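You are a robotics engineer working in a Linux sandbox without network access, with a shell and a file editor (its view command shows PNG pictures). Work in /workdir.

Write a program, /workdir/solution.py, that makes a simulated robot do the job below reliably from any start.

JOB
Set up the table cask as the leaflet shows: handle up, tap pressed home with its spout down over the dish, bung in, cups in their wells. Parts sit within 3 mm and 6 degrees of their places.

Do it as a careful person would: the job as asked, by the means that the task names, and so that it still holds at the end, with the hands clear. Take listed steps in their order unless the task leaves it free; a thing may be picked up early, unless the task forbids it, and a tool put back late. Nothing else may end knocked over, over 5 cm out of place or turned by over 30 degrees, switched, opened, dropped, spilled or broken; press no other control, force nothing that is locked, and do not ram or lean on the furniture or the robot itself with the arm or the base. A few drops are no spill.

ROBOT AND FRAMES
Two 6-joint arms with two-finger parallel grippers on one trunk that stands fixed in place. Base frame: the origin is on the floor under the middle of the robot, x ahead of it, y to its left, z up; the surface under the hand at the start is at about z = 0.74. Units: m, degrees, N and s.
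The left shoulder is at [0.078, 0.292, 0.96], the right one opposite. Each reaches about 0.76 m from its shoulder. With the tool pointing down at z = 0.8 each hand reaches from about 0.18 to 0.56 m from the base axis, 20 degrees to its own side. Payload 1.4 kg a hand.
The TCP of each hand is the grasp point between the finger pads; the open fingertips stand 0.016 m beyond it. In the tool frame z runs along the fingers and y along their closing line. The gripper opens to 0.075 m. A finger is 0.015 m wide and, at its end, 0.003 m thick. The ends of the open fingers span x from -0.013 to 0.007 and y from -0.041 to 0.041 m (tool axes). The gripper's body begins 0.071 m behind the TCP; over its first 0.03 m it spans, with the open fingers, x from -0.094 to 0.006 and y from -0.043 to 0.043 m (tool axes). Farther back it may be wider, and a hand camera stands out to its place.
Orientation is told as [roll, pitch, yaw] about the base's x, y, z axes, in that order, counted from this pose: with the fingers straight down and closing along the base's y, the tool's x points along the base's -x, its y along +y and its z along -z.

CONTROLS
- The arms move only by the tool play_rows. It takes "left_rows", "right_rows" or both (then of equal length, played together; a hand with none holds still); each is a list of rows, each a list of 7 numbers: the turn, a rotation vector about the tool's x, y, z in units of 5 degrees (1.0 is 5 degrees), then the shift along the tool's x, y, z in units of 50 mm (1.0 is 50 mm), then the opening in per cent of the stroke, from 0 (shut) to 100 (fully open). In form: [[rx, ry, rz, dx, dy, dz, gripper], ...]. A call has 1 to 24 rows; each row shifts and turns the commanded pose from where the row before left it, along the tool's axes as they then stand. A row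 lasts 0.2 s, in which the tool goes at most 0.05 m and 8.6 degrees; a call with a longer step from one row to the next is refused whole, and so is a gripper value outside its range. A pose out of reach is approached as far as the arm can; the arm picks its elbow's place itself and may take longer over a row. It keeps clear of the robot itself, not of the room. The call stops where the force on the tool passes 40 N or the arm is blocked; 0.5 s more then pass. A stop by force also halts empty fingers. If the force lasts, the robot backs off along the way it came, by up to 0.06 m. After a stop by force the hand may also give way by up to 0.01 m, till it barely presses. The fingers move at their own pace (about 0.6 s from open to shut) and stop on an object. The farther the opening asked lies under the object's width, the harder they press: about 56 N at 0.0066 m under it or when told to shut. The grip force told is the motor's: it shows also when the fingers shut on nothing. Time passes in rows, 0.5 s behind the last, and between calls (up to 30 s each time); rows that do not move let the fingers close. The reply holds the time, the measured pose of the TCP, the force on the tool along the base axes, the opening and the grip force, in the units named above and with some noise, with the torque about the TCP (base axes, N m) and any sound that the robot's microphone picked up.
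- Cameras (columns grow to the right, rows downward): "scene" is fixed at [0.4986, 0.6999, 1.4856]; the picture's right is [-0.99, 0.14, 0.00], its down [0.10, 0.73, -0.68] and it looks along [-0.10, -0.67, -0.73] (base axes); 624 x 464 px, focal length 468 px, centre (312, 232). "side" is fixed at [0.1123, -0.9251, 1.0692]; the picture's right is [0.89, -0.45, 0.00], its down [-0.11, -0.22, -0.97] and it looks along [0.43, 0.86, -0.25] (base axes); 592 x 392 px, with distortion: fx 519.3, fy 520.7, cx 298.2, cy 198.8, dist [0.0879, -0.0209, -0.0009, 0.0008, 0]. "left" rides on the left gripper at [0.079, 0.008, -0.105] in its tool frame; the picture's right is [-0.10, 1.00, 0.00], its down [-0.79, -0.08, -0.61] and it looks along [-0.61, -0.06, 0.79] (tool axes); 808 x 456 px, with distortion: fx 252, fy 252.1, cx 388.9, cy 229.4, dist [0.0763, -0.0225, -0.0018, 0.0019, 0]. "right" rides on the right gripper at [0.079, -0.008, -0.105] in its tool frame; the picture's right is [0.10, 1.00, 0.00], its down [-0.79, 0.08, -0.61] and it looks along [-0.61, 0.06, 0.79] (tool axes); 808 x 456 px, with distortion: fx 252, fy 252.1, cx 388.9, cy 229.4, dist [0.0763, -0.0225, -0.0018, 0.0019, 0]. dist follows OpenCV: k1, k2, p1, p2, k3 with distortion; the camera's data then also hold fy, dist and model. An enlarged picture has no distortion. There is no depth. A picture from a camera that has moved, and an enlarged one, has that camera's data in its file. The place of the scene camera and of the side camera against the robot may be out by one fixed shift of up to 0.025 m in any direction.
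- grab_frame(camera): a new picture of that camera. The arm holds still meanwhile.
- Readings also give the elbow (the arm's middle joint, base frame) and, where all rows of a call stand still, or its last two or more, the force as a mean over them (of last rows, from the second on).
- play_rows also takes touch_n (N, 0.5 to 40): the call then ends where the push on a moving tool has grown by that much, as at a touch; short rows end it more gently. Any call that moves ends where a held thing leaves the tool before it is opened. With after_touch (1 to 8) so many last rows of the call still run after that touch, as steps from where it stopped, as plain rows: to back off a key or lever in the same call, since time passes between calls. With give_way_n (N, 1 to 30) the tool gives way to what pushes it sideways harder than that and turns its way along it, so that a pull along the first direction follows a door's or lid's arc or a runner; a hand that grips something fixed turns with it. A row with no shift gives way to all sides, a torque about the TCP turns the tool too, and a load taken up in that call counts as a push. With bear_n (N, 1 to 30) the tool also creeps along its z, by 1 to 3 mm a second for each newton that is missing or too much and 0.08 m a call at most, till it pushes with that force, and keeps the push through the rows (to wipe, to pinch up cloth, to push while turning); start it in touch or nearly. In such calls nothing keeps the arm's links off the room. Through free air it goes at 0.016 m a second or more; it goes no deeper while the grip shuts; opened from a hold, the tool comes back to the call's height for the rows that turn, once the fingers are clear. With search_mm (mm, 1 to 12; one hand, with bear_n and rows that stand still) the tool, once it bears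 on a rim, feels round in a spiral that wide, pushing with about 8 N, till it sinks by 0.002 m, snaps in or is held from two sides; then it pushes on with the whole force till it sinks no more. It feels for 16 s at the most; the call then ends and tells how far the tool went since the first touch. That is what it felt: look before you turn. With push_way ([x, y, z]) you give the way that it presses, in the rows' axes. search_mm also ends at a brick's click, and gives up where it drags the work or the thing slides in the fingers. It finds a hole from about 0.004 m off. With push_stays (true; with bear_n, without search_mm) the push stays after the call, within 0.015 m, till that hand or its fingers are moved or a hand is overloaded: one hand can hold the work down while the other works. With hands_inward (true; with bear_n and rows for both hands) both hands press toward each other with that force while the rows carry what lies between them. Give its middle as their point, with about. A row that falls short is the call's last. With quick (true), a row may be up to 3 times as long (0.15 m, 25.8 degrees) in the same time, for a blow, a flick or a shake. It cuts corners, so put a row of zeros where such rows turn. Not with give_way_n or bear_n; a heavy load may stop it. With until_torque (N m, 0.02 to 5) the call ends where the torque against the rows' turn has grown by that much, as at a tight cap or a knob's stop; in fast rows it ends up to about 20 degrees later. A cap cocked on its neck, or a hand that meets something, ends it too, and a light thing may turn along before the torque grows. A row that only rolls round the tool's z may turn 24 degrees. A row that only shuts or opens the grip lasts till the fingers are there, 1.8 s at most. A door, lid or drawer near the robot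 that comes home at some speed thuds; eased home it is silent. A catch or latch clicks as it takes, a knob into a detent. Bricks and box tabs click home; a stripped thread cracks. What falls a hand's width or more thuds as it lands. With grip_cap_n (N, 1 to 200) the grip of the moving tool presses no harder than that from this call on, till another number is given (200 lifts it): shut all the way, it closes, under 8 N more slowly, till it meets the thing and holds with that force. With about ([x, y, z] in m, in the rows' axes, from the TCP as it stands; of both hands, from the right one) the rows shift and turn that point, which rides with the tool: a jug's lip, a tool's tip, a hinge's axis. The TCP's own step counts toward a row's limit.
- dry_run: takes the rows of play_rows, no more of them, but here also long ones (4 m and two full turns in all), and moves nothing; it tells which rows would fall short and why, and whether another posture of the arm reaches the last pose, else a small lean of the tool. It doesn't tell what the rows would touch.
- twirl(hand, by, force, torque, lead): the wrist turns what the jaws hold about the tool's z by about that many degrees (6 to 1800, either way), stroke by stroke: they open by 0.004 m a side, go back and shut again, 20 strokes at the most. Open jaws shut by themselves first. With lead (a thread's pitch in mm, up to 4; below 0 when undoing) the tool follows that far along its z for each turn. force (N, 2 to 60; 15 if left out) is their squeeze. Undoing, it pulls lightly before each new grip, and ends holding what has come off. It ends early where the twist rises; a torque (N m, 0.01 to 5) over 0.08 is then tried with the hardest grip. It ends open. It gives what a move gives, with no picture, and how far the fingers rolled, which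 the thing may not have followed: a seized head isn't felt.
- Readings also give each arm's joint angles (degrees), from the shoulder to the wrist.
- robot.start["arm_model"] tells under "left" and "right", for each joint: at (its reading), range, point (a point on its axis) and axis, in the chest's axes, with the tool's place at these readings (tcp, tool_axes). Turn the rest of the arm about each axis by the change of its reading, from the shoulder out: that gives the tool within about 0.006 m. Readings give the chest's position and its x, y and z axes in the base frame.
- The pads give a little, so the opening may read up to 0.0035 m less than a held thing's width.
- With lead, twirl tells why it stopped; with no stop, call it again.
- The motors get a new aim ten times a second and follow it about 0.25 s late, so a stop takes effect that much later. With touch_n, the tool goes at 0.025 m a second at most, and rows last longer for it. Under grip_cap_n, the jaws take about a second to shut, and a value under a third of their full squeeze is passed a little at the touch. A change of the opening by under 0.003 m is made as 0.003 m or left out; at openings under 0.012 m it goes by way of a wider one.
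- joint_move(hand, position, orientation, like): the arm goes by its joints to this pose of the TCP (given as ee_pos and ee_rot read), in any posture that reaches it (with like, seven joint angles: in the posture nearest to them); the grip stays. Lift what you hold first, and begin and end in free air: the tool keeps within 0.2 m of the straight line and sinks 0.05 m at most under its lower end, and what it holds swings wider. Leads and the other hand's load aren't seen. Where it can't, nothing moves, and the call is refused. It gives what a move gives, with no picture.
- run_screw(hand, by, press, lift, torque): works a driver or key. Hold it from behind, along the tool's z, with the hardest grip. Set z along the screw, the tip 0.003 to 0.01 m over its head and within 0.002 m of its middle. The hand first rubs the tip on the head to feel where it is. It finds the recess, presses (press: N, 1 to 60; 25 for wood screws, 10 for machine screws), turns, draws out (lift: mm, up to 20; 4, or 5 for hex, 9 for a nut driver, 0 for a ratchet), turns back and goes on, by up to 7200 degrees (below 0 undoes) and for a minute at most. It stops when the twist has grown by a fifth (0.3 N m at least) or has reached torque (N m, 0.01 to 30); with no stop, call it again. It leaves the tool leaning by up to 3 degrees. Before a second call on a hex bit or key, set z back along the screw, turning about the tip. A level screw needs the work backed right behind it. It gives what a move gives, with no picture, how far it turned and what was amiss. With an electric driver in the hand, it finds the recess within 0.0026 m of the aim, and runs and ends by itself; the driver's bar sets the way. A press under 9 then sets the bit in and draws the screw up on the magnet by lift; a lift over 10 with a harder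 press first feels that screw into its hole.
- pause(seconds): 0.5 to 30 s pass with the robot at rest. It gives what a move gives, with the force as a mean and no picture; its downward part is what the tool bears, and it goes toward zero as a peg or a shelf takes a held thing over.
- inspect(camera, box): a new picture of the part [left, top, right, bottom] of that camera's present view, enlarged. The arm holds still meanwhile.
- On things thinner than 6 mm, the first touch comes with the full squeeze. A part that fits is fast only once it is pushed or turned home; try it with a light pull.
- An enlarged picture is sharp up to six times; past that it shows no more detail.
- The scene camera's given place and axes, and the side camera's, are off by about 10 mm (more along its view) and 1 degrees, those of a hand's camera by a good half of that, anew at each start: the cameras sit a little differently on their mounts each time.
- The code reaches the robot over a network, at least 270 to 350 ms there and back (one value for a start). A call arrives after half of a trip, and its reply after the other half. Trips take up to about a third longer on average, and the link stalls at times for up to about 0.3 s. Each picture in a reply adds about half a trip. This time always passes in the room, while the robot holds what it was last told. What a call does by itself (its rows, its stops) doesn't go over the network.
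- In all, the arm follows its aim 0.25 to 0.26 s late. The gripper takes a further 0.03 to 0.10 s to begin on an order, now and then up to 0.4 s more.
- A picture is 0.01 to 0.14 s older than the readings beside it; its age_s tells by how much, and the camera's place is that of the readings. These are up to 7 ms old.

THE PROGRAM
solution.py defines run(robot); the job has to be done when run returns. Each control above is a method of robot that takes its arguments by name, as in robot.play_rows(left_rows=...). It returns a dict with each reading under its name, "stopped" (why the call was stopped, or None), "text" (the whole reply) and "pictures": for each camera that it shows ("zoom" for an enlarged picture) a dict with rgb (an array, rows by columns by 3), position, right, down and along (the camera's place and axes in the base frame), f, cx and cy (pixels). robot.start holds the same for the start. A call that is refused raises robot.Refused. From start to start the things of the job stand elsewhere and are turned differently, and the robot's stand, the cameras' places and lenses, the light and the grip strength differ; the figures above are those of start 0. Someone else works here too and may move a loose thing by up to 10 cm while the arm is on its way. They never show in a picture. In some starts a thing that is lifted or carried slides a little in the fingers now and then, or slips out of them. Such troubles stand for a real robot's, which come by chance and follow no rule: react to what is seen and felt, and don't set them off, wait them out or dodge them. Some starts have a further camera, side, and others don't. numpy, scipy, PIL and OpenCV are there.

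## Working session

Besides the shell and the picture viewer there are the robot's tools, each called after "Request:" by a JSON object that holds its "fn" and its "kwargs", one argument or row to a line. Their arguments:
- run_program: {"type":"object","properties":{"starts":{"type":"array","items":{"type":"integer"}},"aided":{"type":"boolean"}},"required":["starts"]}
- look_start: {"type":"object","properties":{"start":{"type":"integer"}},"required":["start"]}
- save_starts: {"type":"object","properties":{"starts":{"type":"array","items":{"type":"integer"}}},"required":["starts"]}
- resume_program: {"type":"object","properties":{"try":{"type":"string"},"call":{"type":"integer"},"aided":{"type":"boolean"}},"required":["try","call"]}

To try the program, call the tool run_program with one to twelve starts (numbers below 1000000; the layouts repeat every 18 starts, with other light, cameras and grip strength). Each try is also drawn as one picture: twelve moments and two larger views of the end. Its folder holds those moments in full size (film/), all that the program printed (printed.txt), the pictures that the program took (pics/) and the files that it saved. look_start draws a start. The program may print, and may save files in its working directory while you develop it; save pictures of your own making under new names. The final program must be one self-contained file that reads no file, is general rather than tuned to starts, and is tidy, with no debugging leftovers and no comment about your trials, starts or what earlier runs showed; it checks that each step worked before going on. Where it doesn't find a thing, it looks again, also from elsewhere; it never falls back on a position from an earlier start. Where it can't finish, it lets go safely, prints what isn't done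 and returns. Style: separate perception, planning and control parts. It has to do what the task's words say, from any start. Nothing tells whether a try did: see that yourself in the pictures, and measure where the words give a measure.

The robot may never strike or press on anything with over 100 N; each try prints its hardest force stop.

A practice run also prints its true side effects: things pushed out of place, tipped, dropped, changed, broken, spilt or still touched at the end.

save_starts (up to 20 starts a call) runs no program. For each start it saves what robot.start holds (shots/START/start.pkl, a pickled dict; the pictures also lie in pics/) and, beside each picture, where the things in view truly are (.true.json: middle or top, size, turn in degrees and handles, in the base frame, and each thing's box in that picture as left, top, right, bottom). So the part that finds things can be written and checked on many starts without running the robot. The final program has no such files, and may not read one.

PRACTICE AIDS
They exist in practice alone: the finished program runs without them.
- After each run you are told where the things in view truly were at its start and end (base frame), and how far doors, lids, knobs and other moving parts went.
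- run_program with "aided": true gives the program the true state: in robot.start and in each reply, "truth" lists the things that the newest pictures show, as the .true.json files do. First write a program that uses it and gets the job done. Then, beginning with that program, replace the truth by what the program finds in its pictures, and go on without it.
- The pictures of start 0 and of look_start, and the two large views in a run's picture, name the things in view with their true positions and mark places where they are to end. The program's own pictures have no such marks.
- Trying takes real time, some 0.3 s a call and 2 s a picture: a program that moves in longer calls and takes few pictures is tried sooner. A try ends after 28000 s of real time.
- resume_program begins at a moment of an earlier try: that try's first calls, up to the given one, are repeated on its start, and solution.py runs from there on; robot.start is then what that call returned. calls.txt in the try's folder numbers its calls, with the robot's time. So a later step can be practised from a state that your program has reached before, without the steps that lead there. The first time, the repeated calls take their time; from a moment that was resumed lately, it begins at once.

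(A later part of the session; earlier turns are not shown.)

```bash
cd /workdir; sed -n 1,330p src/74_hands*
```

```text
# ======================================================================================
# Control: taking, carrying, seating and leaving things
# ======================================================================================

FEELING_GRIP = 6
GRIP_FORCES = {CUP: 30, DISH: 30}
TOW_GRIPS = {PLINTH: 200, RACK: 12}
TOW_LEAD = np.array([2.5, 2, 2, 4, 6, 6]) * DEG
STAND_OFF = 9 * MM
ASTRAY = 0.1


class Hands:
    def __init__(self, robot, world, eyes, planner):
        self.world, self.eyes, self.planner = world, eyes, planner
        self.arms = {limb: Arm(robot, world, limb) for limb in world.limbs}

    def way(self, limb, q):
        """A close-set path through free air to the true joint angles q."""
        load = [apply(inverse(limb.T) @ thing.T, thing.kind.points) for thing in self.world.riders(limb)]
        nodes = route(Space(self.world, limb), limb.q, q, limb.opening, np.concatenate(load) if load else None,
                      self.planner.rng, steady=limb.held is self.world.one(CASK))
        if nodes is None:
            raise Trouble('no way there')
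        return np.concatenate([nodes[:1]] + [np.linspace(a, b, 2 + int(joint_distance(a, b) / (15 * MM)))[1:]
                                             for a, b in zip(nodes, nodes[1:])])

    def travel(self, limb, q):
        self.arms[limb].go(self.way(limb, q))

    def draw_near(self, limb, q, thing):
        """Travels to q by a loose thing, with a look before the hand comes low and near enough to knock it."""
        path = self.way(limb, q)
        near = within_reach(limb, path, thing, ASTRAY)
        self.arms[limb].go(path[:max(near.argmax(), 1)] if near.any() else path)
        if near.any():
            self.see(thing)
            self.travel(limb, q)

    def park(self, limb):
        q = self.planner.park(limb)
        if joint_distance(limb.q, q) > 30 * MM:
            self.travel(limb, q)

    def see(self, thing, **options):
        """Measures a thing. Raises Strayed if it, or a large one near it, is not at its place."""
        for other in self.eyes.look(thing, **options):
            if other in self.eyes.look(other):
                raise Strayed(other)

    def check_cradle(self):
        """Measures the cask and the saddles, which may have given way."""
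        things = [self.world.one(CASK), *self.world.all(SADDLE)]
        for thing in things:
            thing.loosen(2, 4)
        for thing in things:
            self.see(thing)

    def grasp(self, thing, move, force=200):
        """Shuts the jaws on a thing; on a light one softly at first, so that a miss doesn't send it flying."""
        limb = move.limb
        arm = self.arms[limb]

        def tool(back):
            return shift(move.take_way * back) @ thing.T @ move.grasp

        arm.jaws(move.opening)
        if thing.base is None:
            self.draw_near(limb, arm.angles_for(tool(BACK_OFF)), thing)
            thing.loosen(1, 3)
        else:
            self.travel(limb, arm.angles_for(tool(BACK_OFF)))
        self.see(thing)
        if not thing.limb and far_apart(move.start, thing.T, 20 * MM, 12 * DEG):
            raise Trouble(f'the {thing.kind.name} has moved')
        arm.exit = move.take_way
        arm.glide(tool(0.4 * BACK_OFF))
        self.see(thing, cameras=[self.world.hand_cameras[limb]])
        arm.glide(tool(0))
        arm.settle(tool(0), 2 * MM)
        light = thing.base is None and 0 < thing.kind.mass < CASK.mass
        for squeeze, play in [(FEELING_GRIP, 3.5 * MM)] * light + [(force, 1.3 * MM)]:
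            arm.jaws(0, squeeze)
            arm.rest()
            if not max(0.7 * move.width - 6 * MM, 0.8 * MM) < limb.opening < move.width + play:
                raise Strayed(thing)

    def pick(self, thing, move):
        """Takes a thing from where it is, which may be the other hand."""
        limb, giver = move.limb, thing.limb
        arm = self.arms[limb]
        if not giver:
            self.park(self.world.other(limb))
        thing.widths_tried.append(move.width)
        self.grasp(thing, move, GRIP_FORCES.get(thing.kind, 200))
        if giver:
            self.arms[giver].jaws(giver.opening + 2 * JAW_ROOM + 2 * MM)
        thing.set_on(limb)
        thing.loosen(1.5, 3)
        arm.gripped = limb.opening
        arm.exit = giver.T[:3, 2] if giver else Z
        if tips_over(thing.kind, thing.T, move.grasp):
            arm.follow(arm.angles_for(thing.T @ TIPPING @ inverse(thing.place.value)), BRISK)
            arm.exit = None
        else:
            arm.withdraw(LIFT)
        if giver:
            self.park(giver)
        self.see(thing)

    def release(self, limb, way, base=None):
        """Opens the hand and draws it back; what it held now rests on base, or on the table."""
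        arm, thing = self.arms[limb], limb.held
        if thing:
            thing.set_on(limb if base is None else base)
            thing.loosen(1, 2)
            thing.set_on(base)
        arm.exit = way
        arm.jaws(limb.opening + 2 * JAW_ROOM + 2 * MM)
        arm.withdraw(BACK_OFF)

    def check_grip(self, thing, move):
        self.see(thing, spot=move.goal[:3, 3])
        if far_apart(inverse(move.grasp), thing.place.value, 4 * MM, 7 * DEG):
            raise Trouble(f'the {thing.kind.name} has slid in the fingers')

    def put_down(self, thing, move, by_sight=True):
        """Leaves a held thing on the table, or holds it out for the other hand."""
        limb = thing.limb
        arm = self.arms[limb]
        poses = [shift(Z * LIFT) @ move.goal]
        if tips_over(thing.kind, move.goal, move.grasp):
            poses = move.goal @ TIPPING[::-1]

        def tools(poses):
            return poses @ inverse(thing.place.value)

        self.park(self.world.other(limb))
        self.travel(limb, arm.angles_for(tools(move.goal if move.in_air else poses[0])))
        if move.in_air:
            return self.see(thing)
        if by_sight:
            self.check_grip(thing, move)
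        arm.exit = Z
        arm.follow(arm.angles_for(tools(poses)), BRISK)
        arm.glide(tools(at(0, 0, -3) @ move.goal), GENTLE)
        arm.relax()
        self.release(limb, move.leave_way)
        if by_sight:
            self.see(thing)

    def tow(self, base, handle, move):
        """Slides a base over the table by the thing handle, which is the base itself or stands in it."""
        limb = move.limb
        arm = self.arms[limb]
        self.park(self.world.other(limb))
        self.grasp(handle, move, TOW_GRIPS[base.kind])
        goal = move.goal @ inverse(handle.T) @ base.T
        held = inverse(limb.T) @ base.T
        lead = np.zeros(6)
        for share in (0.5, 1, 1):
            q = arm.angles_for(part_way(base.T, goal, share) @ inverse(held))
            with contextlib.suppress(Blocked):
                arm.follow([q + lead], GENTLE)
            lead = np.clip(lead + 0.8 * (q - limb.q), -TOW_LEAD, TOW_LEAD)
            arm.relax()
            T = limb.T @ held
            base.put(shift(*T[:2, 3], TABLE_Z) @ spin(Z, yaw_of(T)), (3, 3, 0.5), (0.5, 0.5, 3))
            self.see(base)
            held = inverse(limb.T) @ base.T
            if not far_apart(base.T, goal, 5 * MM, 2.5 * DEG):
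                break
        self.release(limb, move.leave_way)
        base.loosen(1, 1)
        self.see(base)

    def roll(self, cask, limb, tools):
        """Rolls the lying cask over the table with the shut hand, which goes through the poses tools."""
        arm, stroke = self.arms[limb], inverse(cask.T) @ tools
        self.park(self.world.other(limb))
        arm.jaws(0, FEELING_GRIP)
        self.draw_near(limb, arm.angles_for(tools[0]), cask)
        self.see(cask)
        arm.exit = Z
        arm.follow(arm.angles_for(cask.T @ stroke), GENTLE)
        arm.exit = None


class Seating:
    """Puts the thing that a hand holds into its seat."""

    def __init__(self, hands, thing, seat, move):
        self.hands, self.thing, self.seat, self.move = hands, thing, seat, move
        self.limb = thing.limb
        self.arm = hands.arms[self.limb]
        self.place = inverse(seat.base.T) @ shift(-seat.up * seat.loose) @ move.goal

    def tool(self, height):
        return shift(self.seat.up * height) @ self.seat.base.T @ self.place @ inverse(self.thing.place.value)

    @property
    def tip(self):
        return apply(self.thing.place.value, self.seat.tip)

    @property
    def height(self):
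        return self.seat.height(self.thing)

    def see(self):
        self.hands.see(self.thing, spot=apply(self.seat.T, self.seat.tip))

    def fumble(self, reason):
        self.thing.fumbled = True
        return Trouble(f'the {self.thing.kind.name} {reason}')

    def approach(self):
        self.hands.travel(self.limb, self.arm.angles_for(self.tool(LIFT)))
        self.hands.check_grip(self.thing, self.move)
        if far_apart(self.move.goal, self.seat.base.T @ self.place, 20 * MM, 8 * DEG):
            raise Trouble(f'the {self.seat.base.kind.name} has moved')
        self.arm.exit = self.seat.up

    def enter(self):
        """Lines the thing up before the mouth of its seat and leads it a little way in."""
        arm, seat = self.arm, self.seat
        arm.glide(self.tool(seat.depth + STAND_OFF))
        for _ in range(6):
            if arm.line_up(self.tool(seat.depth), self.tip, -seat.up, STAND_OFF, seat.slack) > 5 * MM:
                raise self.fumble('cannot be lined up')
            self.hands.check_grip(self.thing, self.move)
            if arm.line_up(self.tool(seat.depth), self.tip, -seat.up, STAND_OFF, seat.slack, 0) < 1.3 * seat.slack:
                break
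        arm.advance(self.tip, -seat.up, self.height - max(seat.depth - 4 * MM, 0))

    def look_after_push(self):
        self.thing.loosen(0.3, 1)
        self.seat.base.loosen(0.5, 0.4)
        self.see()

    def push_home(self):
        """Presses ever harder while the thing goes in. Tells whether it got far enough."""
        seat, height = self.seat, np.inf
        self.arm.snapped = False
        for force in seat.forces:
            self.arm.press(self.tool(0), self.tip, -force * seat.up)
            self.arm.relax()
            self.look_after_push()
            before, height = height, self.height
            home = height < seat.loose / 2 + 0.6 * MM and not seat.tight
            stuck = height > seat.depth - 1.5 * MM or height > max(before - 0.4 * MM, seat.loose + 2.5 * MM)
            if home or stuck or self.arm.snapped:
                break
        return height < seat.loose + 1.8 * MM

    def feel_rim(self):
        """A thing that did not go in stands on the rim, which tells how far it is along the cameras' view."""
        seat, thing = self.seat, self.thing
        if seat.depth and 0.5 * MM < self.height - seat.rim < 3 * MM:
            thing.loosen(2, 1.5)
            guess = (seat.base.guess() @ seat.place).inverse() @ thing.guess()
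            up = np.r_[guess.T[2, :3], 0, 0, 0] / (0.1 * MM)
            thing.filter.learn(guess, shift((seat.rim - self.height) * Z) @ guess.T, np.outer(up, up))
            self.see()

    def check(self):
        if self.seat.kind in (CASK, TAP):
            self.hands.check_cradle()
        self.hands.see(self.thing)
        self.seat.lodge(self.thing)

    def run(self):
        self.hands.park(self.hands.world.other(self.limb))
        self.approach()
        for _ in range(4):
            self.enter()
            if self.push_home() or self.seat.tight and self.height < self.seat.depth - 4 * MM:
                self.hands.release(self.limb, self.move.leave_way, self.seat.base)
                return self.check()
            self.feel_rim()
        raise self.fumble('does not go in')


class Tapping(Seating):
    """Presses the tap home while the other hand holds the cask down in its saddles and against it."""

    RAMP = np.r_[np.arange(1, 7) / 6, np.ones(10), np.arange(5, -1, -1) / 6][:, None]
    SHAKES = np.pad(SHAKING[:10], ((6, 6), (0, 0)))

    def __init__(self, hands, thing, seat, move):
        super().__init__(hands, thing, seat, move)
        self.cask, self.cradle = seat.base, seat.needs[0]
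        self.helper = hands.arms[hands.world.other(self.limb)]
        self.hold = hands.planner.hold(self.helper.limb, thing)

    def push_home(self):
        """Pushes ever harder till the tap snaps in. Each push ebbs within its call, as a lasting one is stopped."""
        arm, helper, seat = self.arm, self.helper, self.seat
        held_at = helper.limb.q
        counter = counter_force(self.cask.T, helper.limb.T)
        most = most_force(helper.limb, held_at, counter)
        arm.snapped = False
        for force in seat.forces:
            q = arm.angles_for(self.tool(max(self.height - 1 * MM, 0)), self.tip)
            try:
                arm.play(arm.aims(q, 0, -self.RAMP * force * seat.up, self.tip) + self.SHAKES, helper,
                         helper.aims(held_at, 0, self.RAMP * min(force - 2.5, most) * counter - 3 * Z, PAD))
            except Blocked:
                most *= 0.9
            self.look_after_push()
            if arm.snapped or self.cradle.errors(self.cask)[0] > 22 * MM or force > 10 and self.height > 5 * MM:
                return arm.snapped
        return self.height < 0.6 * MM

    def run(self):
        hands = self.hands
        if self.hold is None:
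            raise Stumped('no way to hold the cask')
        hands.park(self.limb)
        hands.grasp(self.cask, self.hold)
        self.cask.loosen(1, 1)
        hands.see(self.cask)
        self.approach()
        for _ in range(3):
            self.enter()
            if self.push_home():
                break
            if not self.cradle.holds(self.cask, 3):
                raise Trouble('the cask gives way')
```

```bash
cd /workdir; sed -n 330,400p src/74_hands.py; cat src/80_job.py; cat src/66_tow.py
```

```text
                raise Trouble('the cask gives way')
        else:
            raise self.fumble('does not go in')
        hands.release(self.limb, self.move.leave_way, self.cask)
        self.helper.relax()
        hands.release(self.helper.limb, self.hold.leave_way)
        self.check()


# ======================================================================================
# The job
# ======================================================================================

LOOKOUTS = [(0.5, 0.25), (0.5, -0.25), (0.62, 0.45), (0.62, -0.45), (0.3, 0.3), (0.3, -0.3), (0.68, 0.1),
            (0.68, -0.1), (0.35, 0.05), (0.45, 0.55), (0.45, -0.55)]
TRIES = 14


class Job:
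    def __init__(self, robot):
        self.robot = robot
        self.world = World(robot.start)
        self.eyes = Eyes(robot, self.world)
        self.finder = Finder(self.world, self.eyes)
        self.planner = Planner(self.world)
        self.towing = Towing(self.world, self.planner)
        self.hands = Hands(robot, self.world, self.eyes, self.planner)
        self.seats = []
        self.homes = {}
        self.setbacks = 0

    def missing(self):
        return [thing for thing in self.world.things if not thing.known]

    def look_out(self, x, y):
        """Points the nearer free hand at a spot of the table. Gives its camera, or None."""
        point = np.array([x, y, TABLE_Z])
        for limb in sorted(self.world.limbs, key=lambda limb: norm(limb.root[:3, 3] - point)):
            q = None if limb.held else self.planner.viewpoint(limb, point)
            if q is not None:
                self.hands.arms[limb].jaws(STROKE)
                self.hands.travel(limb, q)
                return self.world.hand_cameras[limb]
        return None

    def search(self, spots=()):
        """Looks for all that is missing: from where the cameras are, then from over spots of the table."""
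        sought = self.missing()
        self.finder.hints = list(spots)
        self.finder.scan(self.world.cameras)
        lookouts = iter(LOOKOUTS)
        for count in range(len(LOOKOUTS)):
            if not self.missing():
                break
            spot = self.finder.hints.pop(0) if self.finder.hints and count % 3 != 2 else next(lookouts)
            camera = self.look_out(*spot)
            if camera:
                self.finder.scan([camera])
                self.hands.park(camera.limb)
            if count == 1 and self.missing():
                self.finder.scan(self.world.fixed_cameras)
        for base in map(self.world.one, (PLINTH, RACK)):
            if base.known:
                self.homes.setdefault(base, base.T)
        cask = self.world.one(CASK)
        if cask in sought and cask.known:
            self.look_out(*cask.middle[:2])
            self.eyes.find_handle(cask)

    def survey(self):
        for limb, arm in self.hands.arms.items():
            self.eyes.find_mount(limb)
            arm.take_over()
        self.search()

    def find_in_seat(self, thing):
        """Tries whether a lost thing is in, or half in, the hole that it was last near."""
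        racked = [Seat(SADDLE, self.world.one(RACK), place) for place in RACK_SEATS]
        seats = [seat for seat in self.seats + racked
                 if seat.kind is thing.kind and seat.depth and self.filler(seat) in (None, thing)]
        seat = min(seats, key=lambda seat: seat.errors(thing)[0], default=None)
        if seat is None or seat.errors(thing)[0] > 45 * MM:
            return False
        thing.mount(seat.base, seat.place, 1, 1)
        self.look_out(*thing.middle[:2])
        places = seat.place @ shift(np.outer([0, 0.5, 1], seat.depth * Z))
        if not self.eyes.try_places(thing, places, thing.own_cov(np.eye(4), 1.5, 5), 25 * MM):
            return False
        seat.lodge(thing)
        return True

    def astray(self, thing):
        return thing in self.eyes.look(thing)

    def about(self, spot, distance):
        """The things that stand on the table near a spot and may have been pushed."""
        return [thing for thing in self.world.known() if not thing.base and thing.kind is not LEAFLET
                and norm(thing.middle[:2] - spot) < distance + thing.kind.radius]

    def forget(self, thing):
        thing.set_on(None)
        thing.tumbled = thing.kind.mass > 0
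        for lost in [thing, *self.world.riders(thing)]:
            lost.known = False

    def find_again(self, thing):
        """Searches for a lost thing; one that is still in the jaws is first set down with care."""
        limb = thing.limb
        if limb and self.hands.arms[limb].holds():
            if self.eyes.find_in_hand(thing):
                return
            move = self.planner.move_aside(thing)
            if move:
                self.hands.put_down(thing, move, by_sight=False)
        spot = thing.middle[:2]
        if isinstance(thing.base, Thing) and self.look_out(*spot):
            if self.astray(thing.base):
                self.find_again(thing.base)
            if thing.known and not self.astray(thing):
                return
        if self.find_in_seat(thing):
            return
        self.forget(thing)
        for other in filter(self.astray, self.about(spot, 0.1)):
            self.forget(other)
        self.search([spot])
        for seat in self.seats:
            if seat.holds(thing, 3):
                thing.set_on(seat.base)

    def recover(self, trouble):
        """Gets both hands into free air, and what is known back in step with the room."""
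        strayed = [trouble.thing] if isinstance(trouble, Strayed) else []
        for limb, arm in self.hands.arms.items():
            if arm.exit is not None:
                arm.relax()
                if not limb.held:
                    arm.jaws(limb.opening + 2 * JAW_ROOM)
                arm.withdraw(LIFT)
            if limb.held and limb.held not in strayed:
                arm.rest(1)
                if not arm.holds() or self.astray(limb.held):
                    strayed.append(limb.held)
            if isinstance(trouble, Bumped):
                strayed += filter(self.astray, self.about(limb.T[:2, 3], 0.2))
        for thing in dict.fromkeys(strayed):
            self.find_again(thing)

    def attempt(self, step, *arguments):
        """Runs a step and tells whether it went through; if not, makes ready for another try."""
        trouble = None
        for _ in range(4):
            try:
                self.recover(trouble) if trouble else step(*arguments)
                return trouble is None
            except (Trouble, self.robot.Refused) as error:
                trouble = error
                self.setbacks += 4 if isinstance(error, Stumped) else 1
        return False

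    def filler(self, seat):
        return next((thing for thing in self.world.all(seat.kind) if seat.holds(thing)), None)

    def make_room(self, base):
        """Slides the plinth or the rack a little if its work is out of easy reach."""
        tasks = (self.towing.rack_tasks() if base.kind is RACK else
                 self.towing.plinth_tasks(self.seats, [seat for seat in self.seats if not self.filler(seat)]))
        tow = self.towing.plan(base, self.homes[base], tasks)
        if tow:
            self.empty_hands()
            self.hands.tow(base, *tow)

    def empty_hands(self, but=None):
        for limb in self.world.limbs:
            if limb.held and limb.held is not but:
                move = self.planner.move_aside(limb.held)
                if move is None:
                    raise Stumped(f'no room for the {limb.held.kind.name}')
                self.hands.put_down(limb.held, move)

    def fetch(self, thing):
        """Moves a thing to a handier part of the table."""
        if not thing.limb:
            move = self.planner.move_aside(thing)
            if move is None:
                return
            self.hands.pick(thing, move)
        self.empty_hands()

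    def clear_the_way(self):
        """Fetches what the assembled parts would put out of reach."""
        for _ in range(5):
            things = self.planner.shut_in(self.seats)
            if not things:
                break
            self.attempt(self.fetch, things[0]) or self.attempt(self.empty_hands)

    def choose(self, seat):
        """The thing for a seat: one in a hand or half in the seat, else the handiest spare one."""
        spare = [thing for thing in self.world.all(seat.kind)
                 if thing.known and not any(other.holds(thing, 4) for other in self.seats if other is not seat)]
        return min(spare, default=None, key=lambda thing: (
            not thing.limb, not seat.holds(thing, 8), thing.dead_ends,
            thing.T[0, 3] if seat.kind is SADDLE else norm(thing.middle - seat.T[:3, 3])))

    def bring(self, thing, seat):
        self.empty_hands(but=thing)
        stroke = thing.kind is CASK and not thing.base and self.planner.stroke(thing)
        if stroke:
            self.hands.roll(thing, *stroke)
            return self.find_again(thing)
        move = None
        for _ in range(10):
            move = self.planner.next_move(thing, seat, move)
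            if move is None:
                thing.dead_ends += 1
                self.make_room(thing.base if thing.base is self.world.one(RACK) else self.world.one(PLINTH))
                raise Stumped(f'no way to bring the {thing.kind.name}')
            if thing.limb is not move.limb:
                self.hands.pick(thing, move)
            elif move.via:
                self.hands.put_down(thing, move)
            else:
                return (Tapping if seat.kind is TAP else Seating)(self.hands, thing, seat, move).run()

    def fill(self, seat):
        """One try at a seat. A saddle that has given way under the cask rights itself when that is lifted."""
        thing, cask = self.choose(seat), self.world.one(CASK)
        if thing is None:
            self.search()
            self.setbacks += 3 * (self.choose(seat) is None)
            raise Stumped(f'no {seat.kind.name} in sight')
        if seat.holds(thing, 4) and self.look_out(*thing.middle[:2]):
            thing.loosen(1, 2)
            self.hands.see(thing)
            if seat.holds(thing):
                return
        cradle = next(other for other in self.seats if other.kind is CASK)
        if seat in cradle.needs and (cask.limb or cradle.holds(cask, 15)):
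            return self.bring(cask, cradle) if seat.holds(thing, 2.5) else self.fetch(cask)
        self.bring(thing, seat)

    def review(self):
        """Measures every seated thing once more, with both hands looking down on the plinth."""
        x, y = self.world.one(PLINTH).middle[:2]
        for limb in self.world.limbs:
            self.hands.park(limb)
        self.look_out(x, y)
        for thing in self.world.riders(self.world.one(PLINTH)):
            self.hands.see(thing)

    def assemble(self):
        tries = dict.fromkeys(self.seats, 0)
        for _ in range(3):
            while True:
                seat = next((seat for seat in self.seats if not self.filler(seat) and tries[seat] < TRIES
                             and all(map(self.filler, seat.needs))), None)
                if seat is None:
                    break
                self.setbacks = 0
                self.attempt(self.fill, seat)
                tries[seat] += max(self.setbacks, 1)
            self.attempt(self.empty_hands)
            if self.attempt(self.review) and all(self.filler(seat) or tries[seat] >= TRIES for seat in self.seats):
                break

    def run(self):
        self.attempt(self.survey) or self.attempt(self.search)
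        plinth, rack = self.world.one(PLINTH), self.world.one(RACK)
        if not plinth.known:
            return print('Not done: the plinth is nowhere to be seen.')
        self.seats = leaflet_steps(self.world)
        for base in (plinth, rack):
            if base.known:
                self.attempt(self.make_room, base) or self.attempt(self.make_room, base)
        self.finish()

    def finish(self):
        self.clear_the_way()
        self.assemble()
        for limb in self.world.limbs:
            self.attempt(self.hands.park, limb) or self.attempt(self.hands.park, limb)
        undone = [seat.kind.name for seat in self.seats if not self.filler(seat)]
        print('Not in place: ' + ', '.join(undone) if undone else 'The cask is set up.')


def run(robot):
    Job(robot).run()


class Towing:
    """Plans a short slide of the rack or the plinth where the arms can't work well at its place."""

    EASY = 3.5
    SHIFTS = [(0, 0)] + [(length, angle) for length in (19, 38) for angle in (90, 135, 180, 225, 270)]
    TURNS = (0, -12, 12, -18, 18, -23, 23)

    def __init__(self, world, planner):
        self.world, self.planner = world, planner

    def rack_tasks(self):
        """For each saddle in the rack, the nearer one first, a function that rates taking it out."""
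        saddles = sorted(self.world.riders(self.world.one(RACK)), key=lambda saddle: saddle.T[0, 3])

        def rate(k):
            for saddle in saddles[:k]:
                saddle.known = False
            return self.planner.pick_cost(saddles[k])
        return [functools.partial(rate, k) for k in range(len(saddles))]

    def plinth_tasks(self, seats, empty):
        """For each empty seat, a function that rates filling it once those before it are filled."""
        spare = [thing for thing in self.world.things if not any(seat.holds(thing) for seat in seats)]
        things = [spare.pop([thing.kind for thing in spare].index(seat.kind)) for seat in empty]

        def rate(k):
            for thing, seat in zip(things[:k], empty):
                thing.mount(seat.base, seat.place, 1, 1)
            grasps = grasps_of(empty[k].kind)
            return self.planner.seat_stop(things[k], empty[k], grasps).least(grasps) - 8 * (empty[k].kind is TAP)
        return [functools.partial(rate, k) for k in range(len(empty))]

    def strain(self, base, T, task):
        """How much harder than easy a task is with the base at the pose T."""
        with self.world.imagined():
            base.put(T, 1, 1)
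            return np.clip(task() - self.EASY, 0, 100)

    def crowding(self, base, T):
        """The cost of what the base meets on its way to T; only the empty block may be nudged."""
        move = pose_twist(inverse(base.T) @ T)
        poses = np.array([base.T @ twist_pose(share * move) for share in (0, 0.35, 0.7, 1)])
        cost = 0
        for other in self.world.known():
            if not other.goes_with(base):
                gaps = body_gap(other.kind.solids, other.T)(poses, surface_points(base.kind.mesh, 8 * MM))
                lack = min(gaps[0] - 1 * MM, 8 * MM) - gaps.min()
                if lack > 0:
                    cost += 3 + lack / (4 * MM) if other.kind is BLOCK and lack < 18 * MM else np.inf
        return cost

    def carry(self, base, T):
        """The cheapest (handle, Move) that slides the base to the pose T."""
        best = None
        for handle in [base] if base.kind is PLINTH else self.world.riders(base):
            grasps = clear_of(tow_grasps(handle.kind), handle, self.world.riders(handle))
            slide = T @ inverse(base.T)
            for limb in self.world.limbs:
                take = Stations(self.planner.space(limb, [handle]), handle.kind, handle.T, grasps, lift=0)
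                with self.world.imagined():
                    base.put(T, 1, 1)
                    leave = Stations(self.planner.space(limb, [handle]), handle.kind, handle.T, grasps, lift=0)
                same = norm((slide @ take.tools - leave.tools).reshape(-1, 16)) < 1e-3
                costs = np.where(same, take.costs + leave.costs + grasps.costs, np.inf)
                if costs.min() < (best[1].cost if best else np.inf):
                    chain = [Stop(handle.T, {}, {limb: take}), Stop(None, {limb: leave}, {})]
                    best = handle, Move(limb, grasps, costs.argmin(), chain, costs.min())
        return best

    def plan(self, base, home, tasks):
        """The (handle, Move) that best eases the tasks and keeps the base near home, or None."""
        strains = [self.strain(base, base.T, task) for task in tasks]
        tasks = [tasks[k] for k in np.argsort(strains)[::-1]]
        options = [(3 + length / 25 + (turn_ / 16) ** 2,
                    shift(about_z(angle) * length * MM) @ home @ spin(Z, turn_ * DEG))
                   for length, angle in self.SHIFTS for turn_ in self.TURNS]
        least, best = sum(strains), None
        for cost, T in sorted(options, key=lambda option: option[0]):
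            if cost < least:
                cost += self.crowding(base, T)
            if cost < least:
                cost += self.strain(base, T, tasks[0])
            tow = self.carry(base, T) if cost < least else None
            cost += 0.2 * tow[1].cost if tow else np.inf
            for task in tasks[1:]:
                if cost < least:
                    cost += self.strain(base, T, task)
            if cost < least:
                least, best = cost, tow
        return best
```

```bash
cd /workdir; cat dev/dbg.py; cat dev/lg.sh dev/tr.sh; cat build.py; ls runs | tail -20
```

```text
import time, traceback
from PIL import Image
np.set_printoptions(precision=3,suppress=True,linewidth=170)
NAMES={'cask plinth':PLINTH,'cask saddle':SADDLE,'table cask':CASK,'wooden bung':BUNG,'drip dish':DISH,'tasting cup':CUP,'brass tap':TAP,'tap block':BLOCK,'saddle rack':RACK}
class D: job=None; n=0; t=0; calls=0; log=None; reply=None; t0=time.time(); rocks=0
def log(*a):
    if D.log is None: D.log=open('log.txt','w')
    print(f'{D.calls:4d} {D.t:6.0f}',*a,file=D.log,flush=True)
def say(*a): log(*a); print(D.calls,*a)
def tw(A,B): return (pose_twist(inverse(A)@B)/np.repeat([MM,DEG],3)).round(1)
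def wrap(cls,name):
    old=getattr(cls,name)
    def deco(f): setattr(cls,name,lambda s,*a,**k:f(lambda:old(s,*a,**k),s,*a,**k))
    return deco
def save(camera,picture,tag=''):
    w=D.job.world; im=np.ascontiguousarray(picture.rgb.copy()); scr=w.screens(camera); C=inverse(camera.T)
    for th in w.known():
        o=Outline(th.kind.mesh,C@th.T,picture,scr(th),300)
        if len(o)==0: continue
        off,st=edge_peaks(picture,o,3); good=(st*np.exp(-0.5*off**2)).max(1)>0.15
        for u,g in zip(o.pixels,good): cv2.circle(im,tuple(np.round(u*16).astype(int)),12,(0,255,0) if g else (255,0,255),-1,cv2.LINE_AA,4)
    Image.fromarray(im).save(f'v{D.calls:04d}{tag}_{camera.name}.jpg',quality=85)
def dump(tag=''):
    import pickle
    w=D.job.world; ix=lambda b:None if b is None else ('L',w.limbs.index(b)) if isinstance(b,Limb) else ('T',w.things.index(b))
    pickle.dump(dict(f=w.filter.save(),things=[(ix(t.base),t.known) for t in w.things],limbs=[(l.aim,l.reading,l.torques,l.opening) for l in w.limbs],homes={w.things.index(k):v for k,v in D.job.homes.items()},
        start=D.start,sockets=[(t.socket,t.tumbled) for t in w.things],arms=[(a.droop,a.friction,a.grip,a.gripped,a.exit) for a in D.job.hands.arms.values()],calls=D.calls),open(f'w{D.calls:04d}{tag}.pkl','wb'))
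LAST={}
def check_truth(truth):
    for t in truth:
        if t['name'] in NAMES and 'centre' in t:
            c=np.array(t['centre']); best=None
            for x in D.job.world.all(NAMES[t['name']]):
                p=apply(x.T,x.kind.points)
                for m in (x.middle,(p.min(0)+p.max(0))/2):
                    if best is None or norm(c-m)<norm(best[1]): best=x,c-m
            x,d=best
            if x.known and norm(d-LAST.get(x,np.zeros(3)))>12*MM: LAST[x]=d; log('      TRUTH',t['name'],c,'off',(d/MM).round())
class Proxy:
    def __init__(s,r): s.r=r; s.start=r.start; s.Refused=r.Refused
    def __getattr__(s,k):
        def f(**kw):
            r=getattr(s.r,k)(**kw); D.calls+=1; D.t=r.get('t',D.t)
            if k!='inspect': D.reply=r
            elif r.get('truth') and D.job.seats:
                try: check_truth(r['truth'])
                except Exception as e: log('truth?',e)
            if r.get('stopped'): log('STOPPED',k,r['stopped'].replace('stopped in row','row').split(';')[0][:90])
            for l in r['text'].split('\n'):
                if 'sound' in l.lower() or 'heard' in l.lower(): log('SOUND',l[:100])
            return r
        return f
@wrap(Eyes,'track')
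def _(old,s,thing,shots,upsets):
    T=thing.T; m=old(); main=len(upsets)>2
    if main and (m is None or m<0.8 or far_apart(T,thing.T,4*MM,6*DEG)) or m==0: log('    track',thing.kind.name,'main' if main else 'mark',m and round(m,2),[c.name for c,_ in shots],tw(T,thing.T))
    if main and m is not None and m<0.7:
        for c,p in shots: save(c,p)
    return m
@wrap(Finder,'identify')
def _(old,s,things,camera,middle):
    th=old(); log('  identify',camera.name,things[-1].kind.name,middle[:2],'->',th and (th.kind.name,th.middle,round(yaw_of(th.T)/DEG),th.T[2,:3].round(1))); return th
@wrap(Job,'survey')
def _(old,s):
    old(); out=''
    for t in s.robot.start.get('truth',[]):
        if t['name'] in NAMES:
            d=[norm((x.middle-t['centre'])[:2]) for x in s.world.all(NAMES[t['name']]) if x.known]
            if not d or min(d)>0.008: out+=f" {t['name']} {d and round(min(d)*1e3)}"
    say('survey missing',[t.kind.name for t in s.missing()],'off:',out)
    for c in s.world.cameras: save(c,s.eyes.zoom(c),'s')
    dump('s')
@wrap(Job,'fetch')
def _(old,s,thing): log('FETCH',thing.kind.name,thing.middle); old(); log('  fetched',thing.middle)
@wrap(Hands,'put_down')
def _(old,s,thing,move,by_sight=True): old(); log('  put down',thing.kind.name,'air' if move.in_air else 'table',tw(move.goal,thing.T))
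@wrap(Arm,'follow')
def _(old,s,path,*a,**k):
    q0=s.limb.q; old(); d=(s.limb.q-path[-1])/DEG
    if abs(d).max()>3: log('    lag',s.limb.name,d.round(1),'path',(np.r_[[q0],path[-3:]]/DEG).round().astype(int).tolist(),D.reply['text'].split('\n')[0][:150])
@wrap(Hands,'grasp')
def _(old,s,thing,move,*a):
    try: old()
    except Strayed: log('    missed? soft',getattr(D,'soft',None),'want',round(move.width/MM,1),'opening',round(move.limb.opening/MM,1),tw(thing.T@move.grasp,move.limb.T)); raise
@wrap(Arm,'jaws')
def _(old,s,opening,force=200):
    old()
    if force==FEELING_GRIP: D.soft=round(s.limb.opening/MM,1)
@wrap(Eyes,'find_handle')
def _(old,s,cask): T=cask.T; old(); log('  find_handle',tw(T,cask.T))
@wrap(Eyes,'find_in_hand')
def _(old,s,th): T=th.T; r=old(); log('  find_in_hand',r,tw(T,th.T)); return r
@wrap(Tapping,'push_home')
def _(old,s):
    l=s.helper.limb; log('    helper',l.name,'most',round(most_force(l,l.q,counter_force(s.cask.T,l.T))),l.T[:3,2].round(1),'pusher',round(most_force(s.limb,s.limb.q,-s.seat.up))); dump('p'); n=D.pushes=0; r=old()
    say('tap',r,'at',s.seat.forces[D.pushes-1],'N drift',round(s.cradle.errors(s.cask)[0]/MM)); return r
@wrap(Job,'recover')
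def _(old,s,trouble): dump('t'); D.troubles=getattr(D,'troubles',0)+1; log('TROUBLE',trouble,'@',[f.name for f in traceback.extract_tb(trouble.__traceback__) if f.name not in('_','<lambda>')][-3:]); return old()
@wrap(Job,'fill')
def _(old,s,seat):
    log('FILL',seat.kind.name,seat.T[:3,3]); dump(); old()
    th=min(s.world.all(seat.kind),key=lambda t:seat.errors(t)[0]); e=seat.errors(th); log('  =>',f'{e[0]/MM:.1f} mm {e[1]/DEG:.1f} deg',tw(seat.T,th.T))
    if not seat.holds(th): log('off',seat.kind.name,tw(seat.T,th.T))
@wrap(Planner,'next_move')
def _(old,s,thing,seat,before=None):
    t=time.time(); m=old()
    log('  plan',m and (m.limb.name,''.join('A' if x.giver else 'T' for x in m.via),round(m.cost,1),round(m.width/MM),(m.grasp[:3,3]/MM).round(),m.grasp[:3,2].round(1)),f'{time.time()-t:.0f}s'); return m
@wrap(Hands,'pick')
def _(old,s,thing,move): D.soft=None; old(); log('  picked',D.soft,round(move.limb.opening/MM,1),tw(move.grasp,inverse(thing.place.value)))
@wrap(Hands,'tow')
def _(old,s,base,handle,move):
    T=base.T; g=move.goal@inverse(handle.T)@T; log('TOW',base.kind.name,tw(T,g),move.limb.name,move.width); old(); say('towed',base.kind.name,tw(T,g)[[0,1,5]],'got',tw(T,base.T)[[0,1,5]])
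@wrap(Arm,'rock')
def _(old,s,*a): D.rocks+=1; return old()
@wrap(Arm,'line_up')
def _(old,s,tool,point,way,gap,tol,tries=10):
    n=D.rocks; m=old()
    if tries: D.last=f'    line_up J{s.lead_joint(point,way)+1} {D.rocks-n} rocks {m/MM:.2f}'
    else: log(D.last,f'seen {m/MM:.2f}')
    return m
@wrap(Seating,'look_after_push')
def _(old,s):
    old(); w=s.hands.world; pl=w.one(PLINTH); x=''; D.pushes=getattr(D,'pushes',0)+1
    if s.seat.kind is TAP: x=f" cask {tw(pl.T@CASK_SEAT,s.seat.base.T)} sad {[round(float(np.arcsin((inverse(pl.T)@t.T)[1,2])/DEG),1) for t in w.all(SADDLE)]}"
    log('    pushed',tw(s.seat.base.T@s.place,s.thing.T),x)
def slim(st):
    st={k:v for k,v in st.items() if k!='text'}; st['pictures']={k:{**p,'rgb':p['rgb'].shape} for k,p in st['pictures'].items()}; return st
def fat(st):
    st=dict(st); st['pictures']={k:{**p,'rgb':np.zeros(p['rgb'],np.uint8)} for k,p in st['pictures'].items()}; return st
def restore(j,d):
    w=j.world; w.filter.restore(d['f'])
    for t,(b,k) in zip(w.things,d['things']):
        t.known=k; t.base=None if b is None else (w.limbs if b[0]=='L' else w.things)[b[1]]
        if t.limb: t.limb.held=t
    for t,v in zip(w.things,d.get('sockets',[(None,False)]*14)): t.socket,t.tumbled=v
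    for l,v in zip(w.limbs,d['limbs']): l.aim,l.reading,l.torques,l.opening=v
    for a in j.hands.arms.values(): a.grip=0 if a.limb.held else 100*a.limb.opening/STROKE; a.gripped=a.limb.opening
    for a,v in zip(j.hands.arms.values(),d.get('arms',[])): a.droop,a.friction,a.grip,a.gripped,a.exit=v
    j.homes={w.things[k]:v for k,v in d['homes'].items()}; j.seats=leaflet_steps(w); D.calls=d['calls']
STATE=None
def experiment(j): j.finish()
def run(robot):
    p=Proxy(robot)
    if STATE:
        import pickle,base64,zlib
        d=pickle.loads(zlib.decompress(base64.b64decode(STATE))); D.start=d['start']; p.start=fat(D.start); D.job=j=Job(p); restore(j,d)
    else: D.start=slim(robot.start); D.job=j=Job(p)
    try: experiment(j) if STATE else j.run()
    finally:
        say('errors',' '.join(f"{s.kind.name[:3]} {min(s.errors(t) for t in j.world.all(s.kind))[0]/MM:.1f}/{min(s.errors(t) for t in j.world.all(s.kind))[1]/DEG:.1f}" for s in j.seats),f'troubles {getattr(D,"troubles",0)} t {D.t:.0f} real {time.time()-D.t0:.0f}')
@wrap(Hands,'roll')
def _(old,s,cask,limb,tools): log('ROLL',limb.name,cask.middle,cask.T[2,:3].round(2)); old(); log('  rolled',D.reply[limb.name+'_contact_force'])
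#!/bin/bash
# lg.sh RUN [from-pattern] : condensed log
grep -v "mark 0" /workdir/runs/$1/log.txt | sed 's/np.float64//g; s/array//g; s/; the commanded pose is now the measured one//; s/  */ /g' | awk -v p="${2:-.}" '$0~p{f=1} f' | cut -c1-${W:-190}
#!/bin/bash
# tr.sh RUNNO : troubles of a batch
for d in /workdir/runs/$1_start*; do echo "== ${d##*start}"; grep "TROUBLE\|TRUTH\|SOUND\|STOPPED\|missed\|FETCH" $d/log.txt | awk '!(/TRUTH/ && seen[$4 $5 $6 $7]++)' | grep -v "snap\|hand): the arm was blocked$" | sed 's/np.float64//g; s/array//g; s/  */ /g; s/; the commanded pose is now the measured one//' | cut -c1-150; done
"""python build.py [extra files...]: writes solution.py from src/ and the extras."""
import glob,sys
parts=[open(f).read().strip('\n') for f in sorted(glob.glob('/workdir/src/*.py'))+sys.argv[1:]]
open('/workdir/solution.py','w').write('\n\n\n'.join(parts)+'\n')
034_start63
034_start64
034_start65
034_start66
034_start67
034_start68
034_start69
035_start70
035_start71
035_start72
035_start73
035_start74
035_start75
035_start76
035_start77
035_start78
035_start79
035_start80
035_start81
036_start75
```

```bash
cd /workdir; dev/lg.sh 035_start74 TOW | head -40; grep -n "tow_grasps" -A22 src/62_grasps.py | head -60; cat src/63_seats.py; sed -n 70,110p runs/035_start74/calls.txt | cut -c1-200
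```

```text
 63 79 TOW saddle rack [ 1.1 35.7 0.7 -0. 0. 23.2] left 0.018000000000000002
 73 144 TRUTH cask saddle [0.672 0.216 0.789] off [ -3. -12. -3.]
 82 170 TRUTH cask saddle [0.6 0.213 0.793] off [ -8. -12. 4.]
 82 170 TRUTH saddle rack [0.64 0.218 0.748] off [ 3. -12. -0.]
 84 170 track saddle rack main 0.97 ['scene', 'side', 'left'] [-1.8 -3.5 1.4 -1. 0.2 -1.6]
 88 181 TRUTH cask saddle [0.661 0.223 0.789] off [ 17. -19. -0.]
 88 181 TRUTH saddle rack [0.632 0.218 0.748] off [ 16. -12. -0.]
 90 181 track saddle rack main 0.86 ['scene', 'side', 'left'] [-10.4 -15.1 1.6 -0.9 0.4 -9.3]
 93 189 TRUTH cask saddle [0.547 0.199 0.791] off [-25. -19. 2.]
 93 189 TRUTH cask saddle [0.661 0.223 0.789] off [ 33. -18. -0.]
 93 189 TRUTH saddle rack [0.632 0.218 0.748] off [ 32. -11. -0.]
 95 189 track saddle rack main 0.85 ['scene', 'side', 'left'] [-16. -30.3 1.2 -0.9 0.6 -8.9]
 98 196 TRUTH cask saddle [0.521 0.183 0.76 ] off [-83. -37. -30.]
 98 196 TRUTH cask saddle [0.661 0.223 0.789] off [ -2. -10. -2.]
 98 196 TRUTH wooden bung [0.514 0.144 0.751] off [-17. -63. -3.]
 98 196 TRUTH saddle rack [0.632 0.218 0.748] off [-2. -8. -2.]
 100 196 towed saddle rack [ 1.1 35.7 23.2] got [-1.1 13.7 14.5]
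 100 196 FILL saddle [0.555 0.005 0.765]
 100 196 plan ('left', '', (7.4), 12, ([31., 0., 41.]), ([-0.8, 0. , -0.6])) 2s
 106 220 track saddle main 0 ['scene', 'side', 'left'] [0. 0. 0. 0. 0. 0.]
 109 220 track saddle main 0 ['scene', 'side', 'left'] [0. 0. 0. 0. 0. 0.]
 109 220 missed? soft None want 12.0 opening 29.8 [-37.5 0.5 -35.4 -0.6 0.9 -0.4]
 109 220 TROUBLE the saddle is not where it was @ ['pick', 'grasp', 'see']
 118 235 track saddle main 0 ['scene', 'side', 'left'] [0. 0. 0. 0. 0. 0.]
 132 244 track tap block main 0.79 ['scene', 'side', 'left'] [ 0.1 -0.4 0. -0. -0. -0.3]
 135 244 track bung main 0 ['scene', 'side', 'left'] [0. 0. 0. 0. 0. 0.]
 140 244 identify scene saddle [ 0.485 -0.147] -> None
 141 244 identify scene saddle [0.616 0.207] -> None
 142 244 identify scene saddle [ 0.405 -0.101] -> None
 143 244 identify scene bung [0.51 0.148] -> None
 144 244 identify scene bung [ 0.305 -0.622] -> None
 145 244 identify scene bung [0.526 0.105] -> None
 146 244 identify scene bung [ 0.524 -0.103] -> None
 147 244 identify scene bung [0.614 0.194] -> None
 148 244 identify side saddle [0.74 0.613] -> None
 150 244 TRUTH cask saddle [0.521 0.183 0.76 ] off [ 5. -2. -1.]
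 151 244 identify side saddle [0.546 0.213] -> ('saddle', ([0.522, 0.191, 0.76 ]), -55, ([0. , 0.9, 0.3]))
 152 244 identify side bung [0.564 0.011] -> None
 153 244 identify side bung [0.5 0.572] -> None
 154 244 identify side bung [0.615 0.107] -> None
77:def tow_grasps(kind):
78-    """Grasps by which a hand slides the plinth, or the rack by one of its saddles."""
79-    if kind is SADDLE:
80-        rows = [((x, 0, z), turn(X * a * DEG) @ Y, [12, 22], 7, -Z, abs(a) / 3 + x / 50)
81-                for x, z in ((0, 36), (26, 44)) for a in range(-20, 21, 5)]
82-        return functools.reduce(Grasps.__add__, (pinches(SADDLE, *row) for row in rows))
83-    walls = [((np.sign(x) * 123, y), X, 1) for x, y in CUP_WELLS] + [((0, -103.7), Y, 0)]
84-    tools = [at(*point, PLINTH_TOP - 7.5) @ frame(-Z, side * across) @ spin(Y, tilt * DEG) @ at(-1, 0, -15)
85-             for point, across, _ in walls for side in (1, -1) for tilt in (-20, -10, 0, 10, 20)]
86-    return Grasps(tools, np.full(len(tools), 13.5 * MM), np.repeat([wall[2] for wall in walls], 10), 1)
87-
88-
89-def off_the_key(grasps):
90-    """The tap's grasps, those on its barrel dearer where a miss would shut the jaws on the key's ends."""
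91-    key = body_gap(TAP.solids[-1:], np.eye(4))
92-    room = np.min([hand_gap(key, grasps.tools @ at(x, 0, 1), grasps.widths) for x in np.linspace(-3, 3, 5)], 0)
93-    on_barrel = abs(grasps.widths - 18 * MM) < 1 * MM
94-    return Grasps(grasps.tools, grasps.widths, grasps.costs + on_barrel * np.maximum(2 - 0.7 * room / MM, 0),
95-                  grasps.holds)
96-
97-
98-@functools.cache
99-def grasps_of(kind):


class Seat:
    """The place on the thing base where the leaflet wants a thing of some kind.

    The thing's point tip goes in first. It meets the rim at the height rim, and is guided for the length
    depth. It has to meet its place within slack, and takes one of the forces to go home. The hand may
    let go of it when it is loose above its place.
    """

    FITS = {  # tip, rim, depth, slack, loose (millimetres), forces
        SADDLE: (-10, 10, 9, 0.6, 2, (5, 10, 16)),
        DISH: (0, 11, 11, 0.8, 3, (2, 4)),
        CASK: (70, 0, 0, 0.9, 0, (3,)),
        TAP: (-11, 11, 10, 0.5, 0, (4, 8, 12, *range(16, 45, 3))),
        BUNG: (0, 11, 10, 0.6, 0, (5, 10)),
        CUP: (0, 11, 11, 0.9, 3, (2, 4)),
    }
    SHIFT, TURN = 2.2 * MM, 4.5 * DEG

    def __init__(self, kind, base, place, needs=()):
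        self.kind, self.base, self.place, self.needs = kind, base, place, needs
        *lengths, self.forces = self.FITS[kind]
        tip, self.rim, self.depth, self.slack, self.loose = np.array(lengths) * MM
        self.tip = tip * Z
        self.tight = kind in (TAP, BUNG)

    @property
    def T(self):
        return self.base.T @ self.place

    @property
    def up(self):
        """The way out of the seat."""
        return self.base.T[:3, 2] if self.kind is CASK else self.T[:3, 2]

    def height(self, thing):
        return (apply(thing.T, self.tip) - apply(self.T, self.tip)) @ self.up

    def errors(self, thing):
        """How far a thing is shifted and turned from this place; a shift that the seat rules out counts less."""
        T = inverse(self.T) @ thing.T
        off = apply(T, self.kind.middle) - self.kind.middle
        if self.depth:
            off *= 0.4, 1 if self.kind is SADDLE else 0.4, 1 if off[2] > 0 else 0.4
        turned = angle_between(T[:3, 2], Z) if self.kind.round else norm(pose_twist(T @ self.kind.same)[:, 3:]).min()
        return norm(off), turned

    def holds(self, thing, leeway=1):
        shifted, turned = self.errors(thing)
        return (thing.known and thing.kind is self.kind and not thing.limb
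                and shifted < leeway * self.SHIFT and turned < leeway * self.TURN)

    def lodge(self, thing):
        """Ties a thing to this seat's hole if it was measured well within it."""
        if self.depth and self.holds(thing, 0.75):
            thing.lodge(self.place)


def leaflet_steps(world):
    """The seats in the leaflet's order; among seats of a kind, those farthest from the robot first."""
    plinth, cask = world.one(PLINTH), world.one(CASK)

    def on_plinth(kind, places):
        return sorted((Seat(kind, plinth, place) for place in places), key=lambda seat: -seat.T[0, 3])

    saddles, dish = on_plinth(SADDLE, SADDLE_SEATS), Seat(DISH, plinth, DISH_SEAT)
    cradle = Seat(CASK, plinth, CASK_SEAT, saddles)
    return (saddles + [dish, cradle, Seat(TAP, cask, TAP_SEAT, [cradle]), Seat(BUNG, cask, BUNG_SEAT, [cradle])]
            + on_plinth(CUP, CUP_SEATS))
70 140.4 s inspect
71 140.9 s inspect
72 143.7 s play_rows
73 144.0 s inspect
74 146.6 s play_rows
75 152.3 s play_rows
76 157.6 s play_rows
77 160.5 s play_rows
78 161.9 s pause
79 166.8 s play_rows
80 169.0 s play_rows
81 170.2 s play_rows
82 170.5 s inspect
83 171.0 s inspect
84 171.5 s inspect
85 177.1 s play_rows
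86 179.5 s play_rows
87 180.8 s play_rows
88 181.1 s inspect
89 181.6 s inspect
90 182.1 s inspect
91 187.4 s play_rows
92 188.6 s play_rows
93 189.0 s inspect
94 189.4 s inspect
95 189.9 s inspect
96 193.0 s play_rows
97 196.3 s play_rows
98 196.7 s inspect
99 197.2 s inspect
100 197.6 s inspect
101 214.1 s play_rows
102 218.9 s play_rows
103 220.4 s play_rows
104 220.7 s inspect
105 221.2 s inspect
106 221.6 s inspect
107 223.6 s inspect
108 224.1 s inspect
109 224.5 s inspect
110 228.6 s play_rows
```

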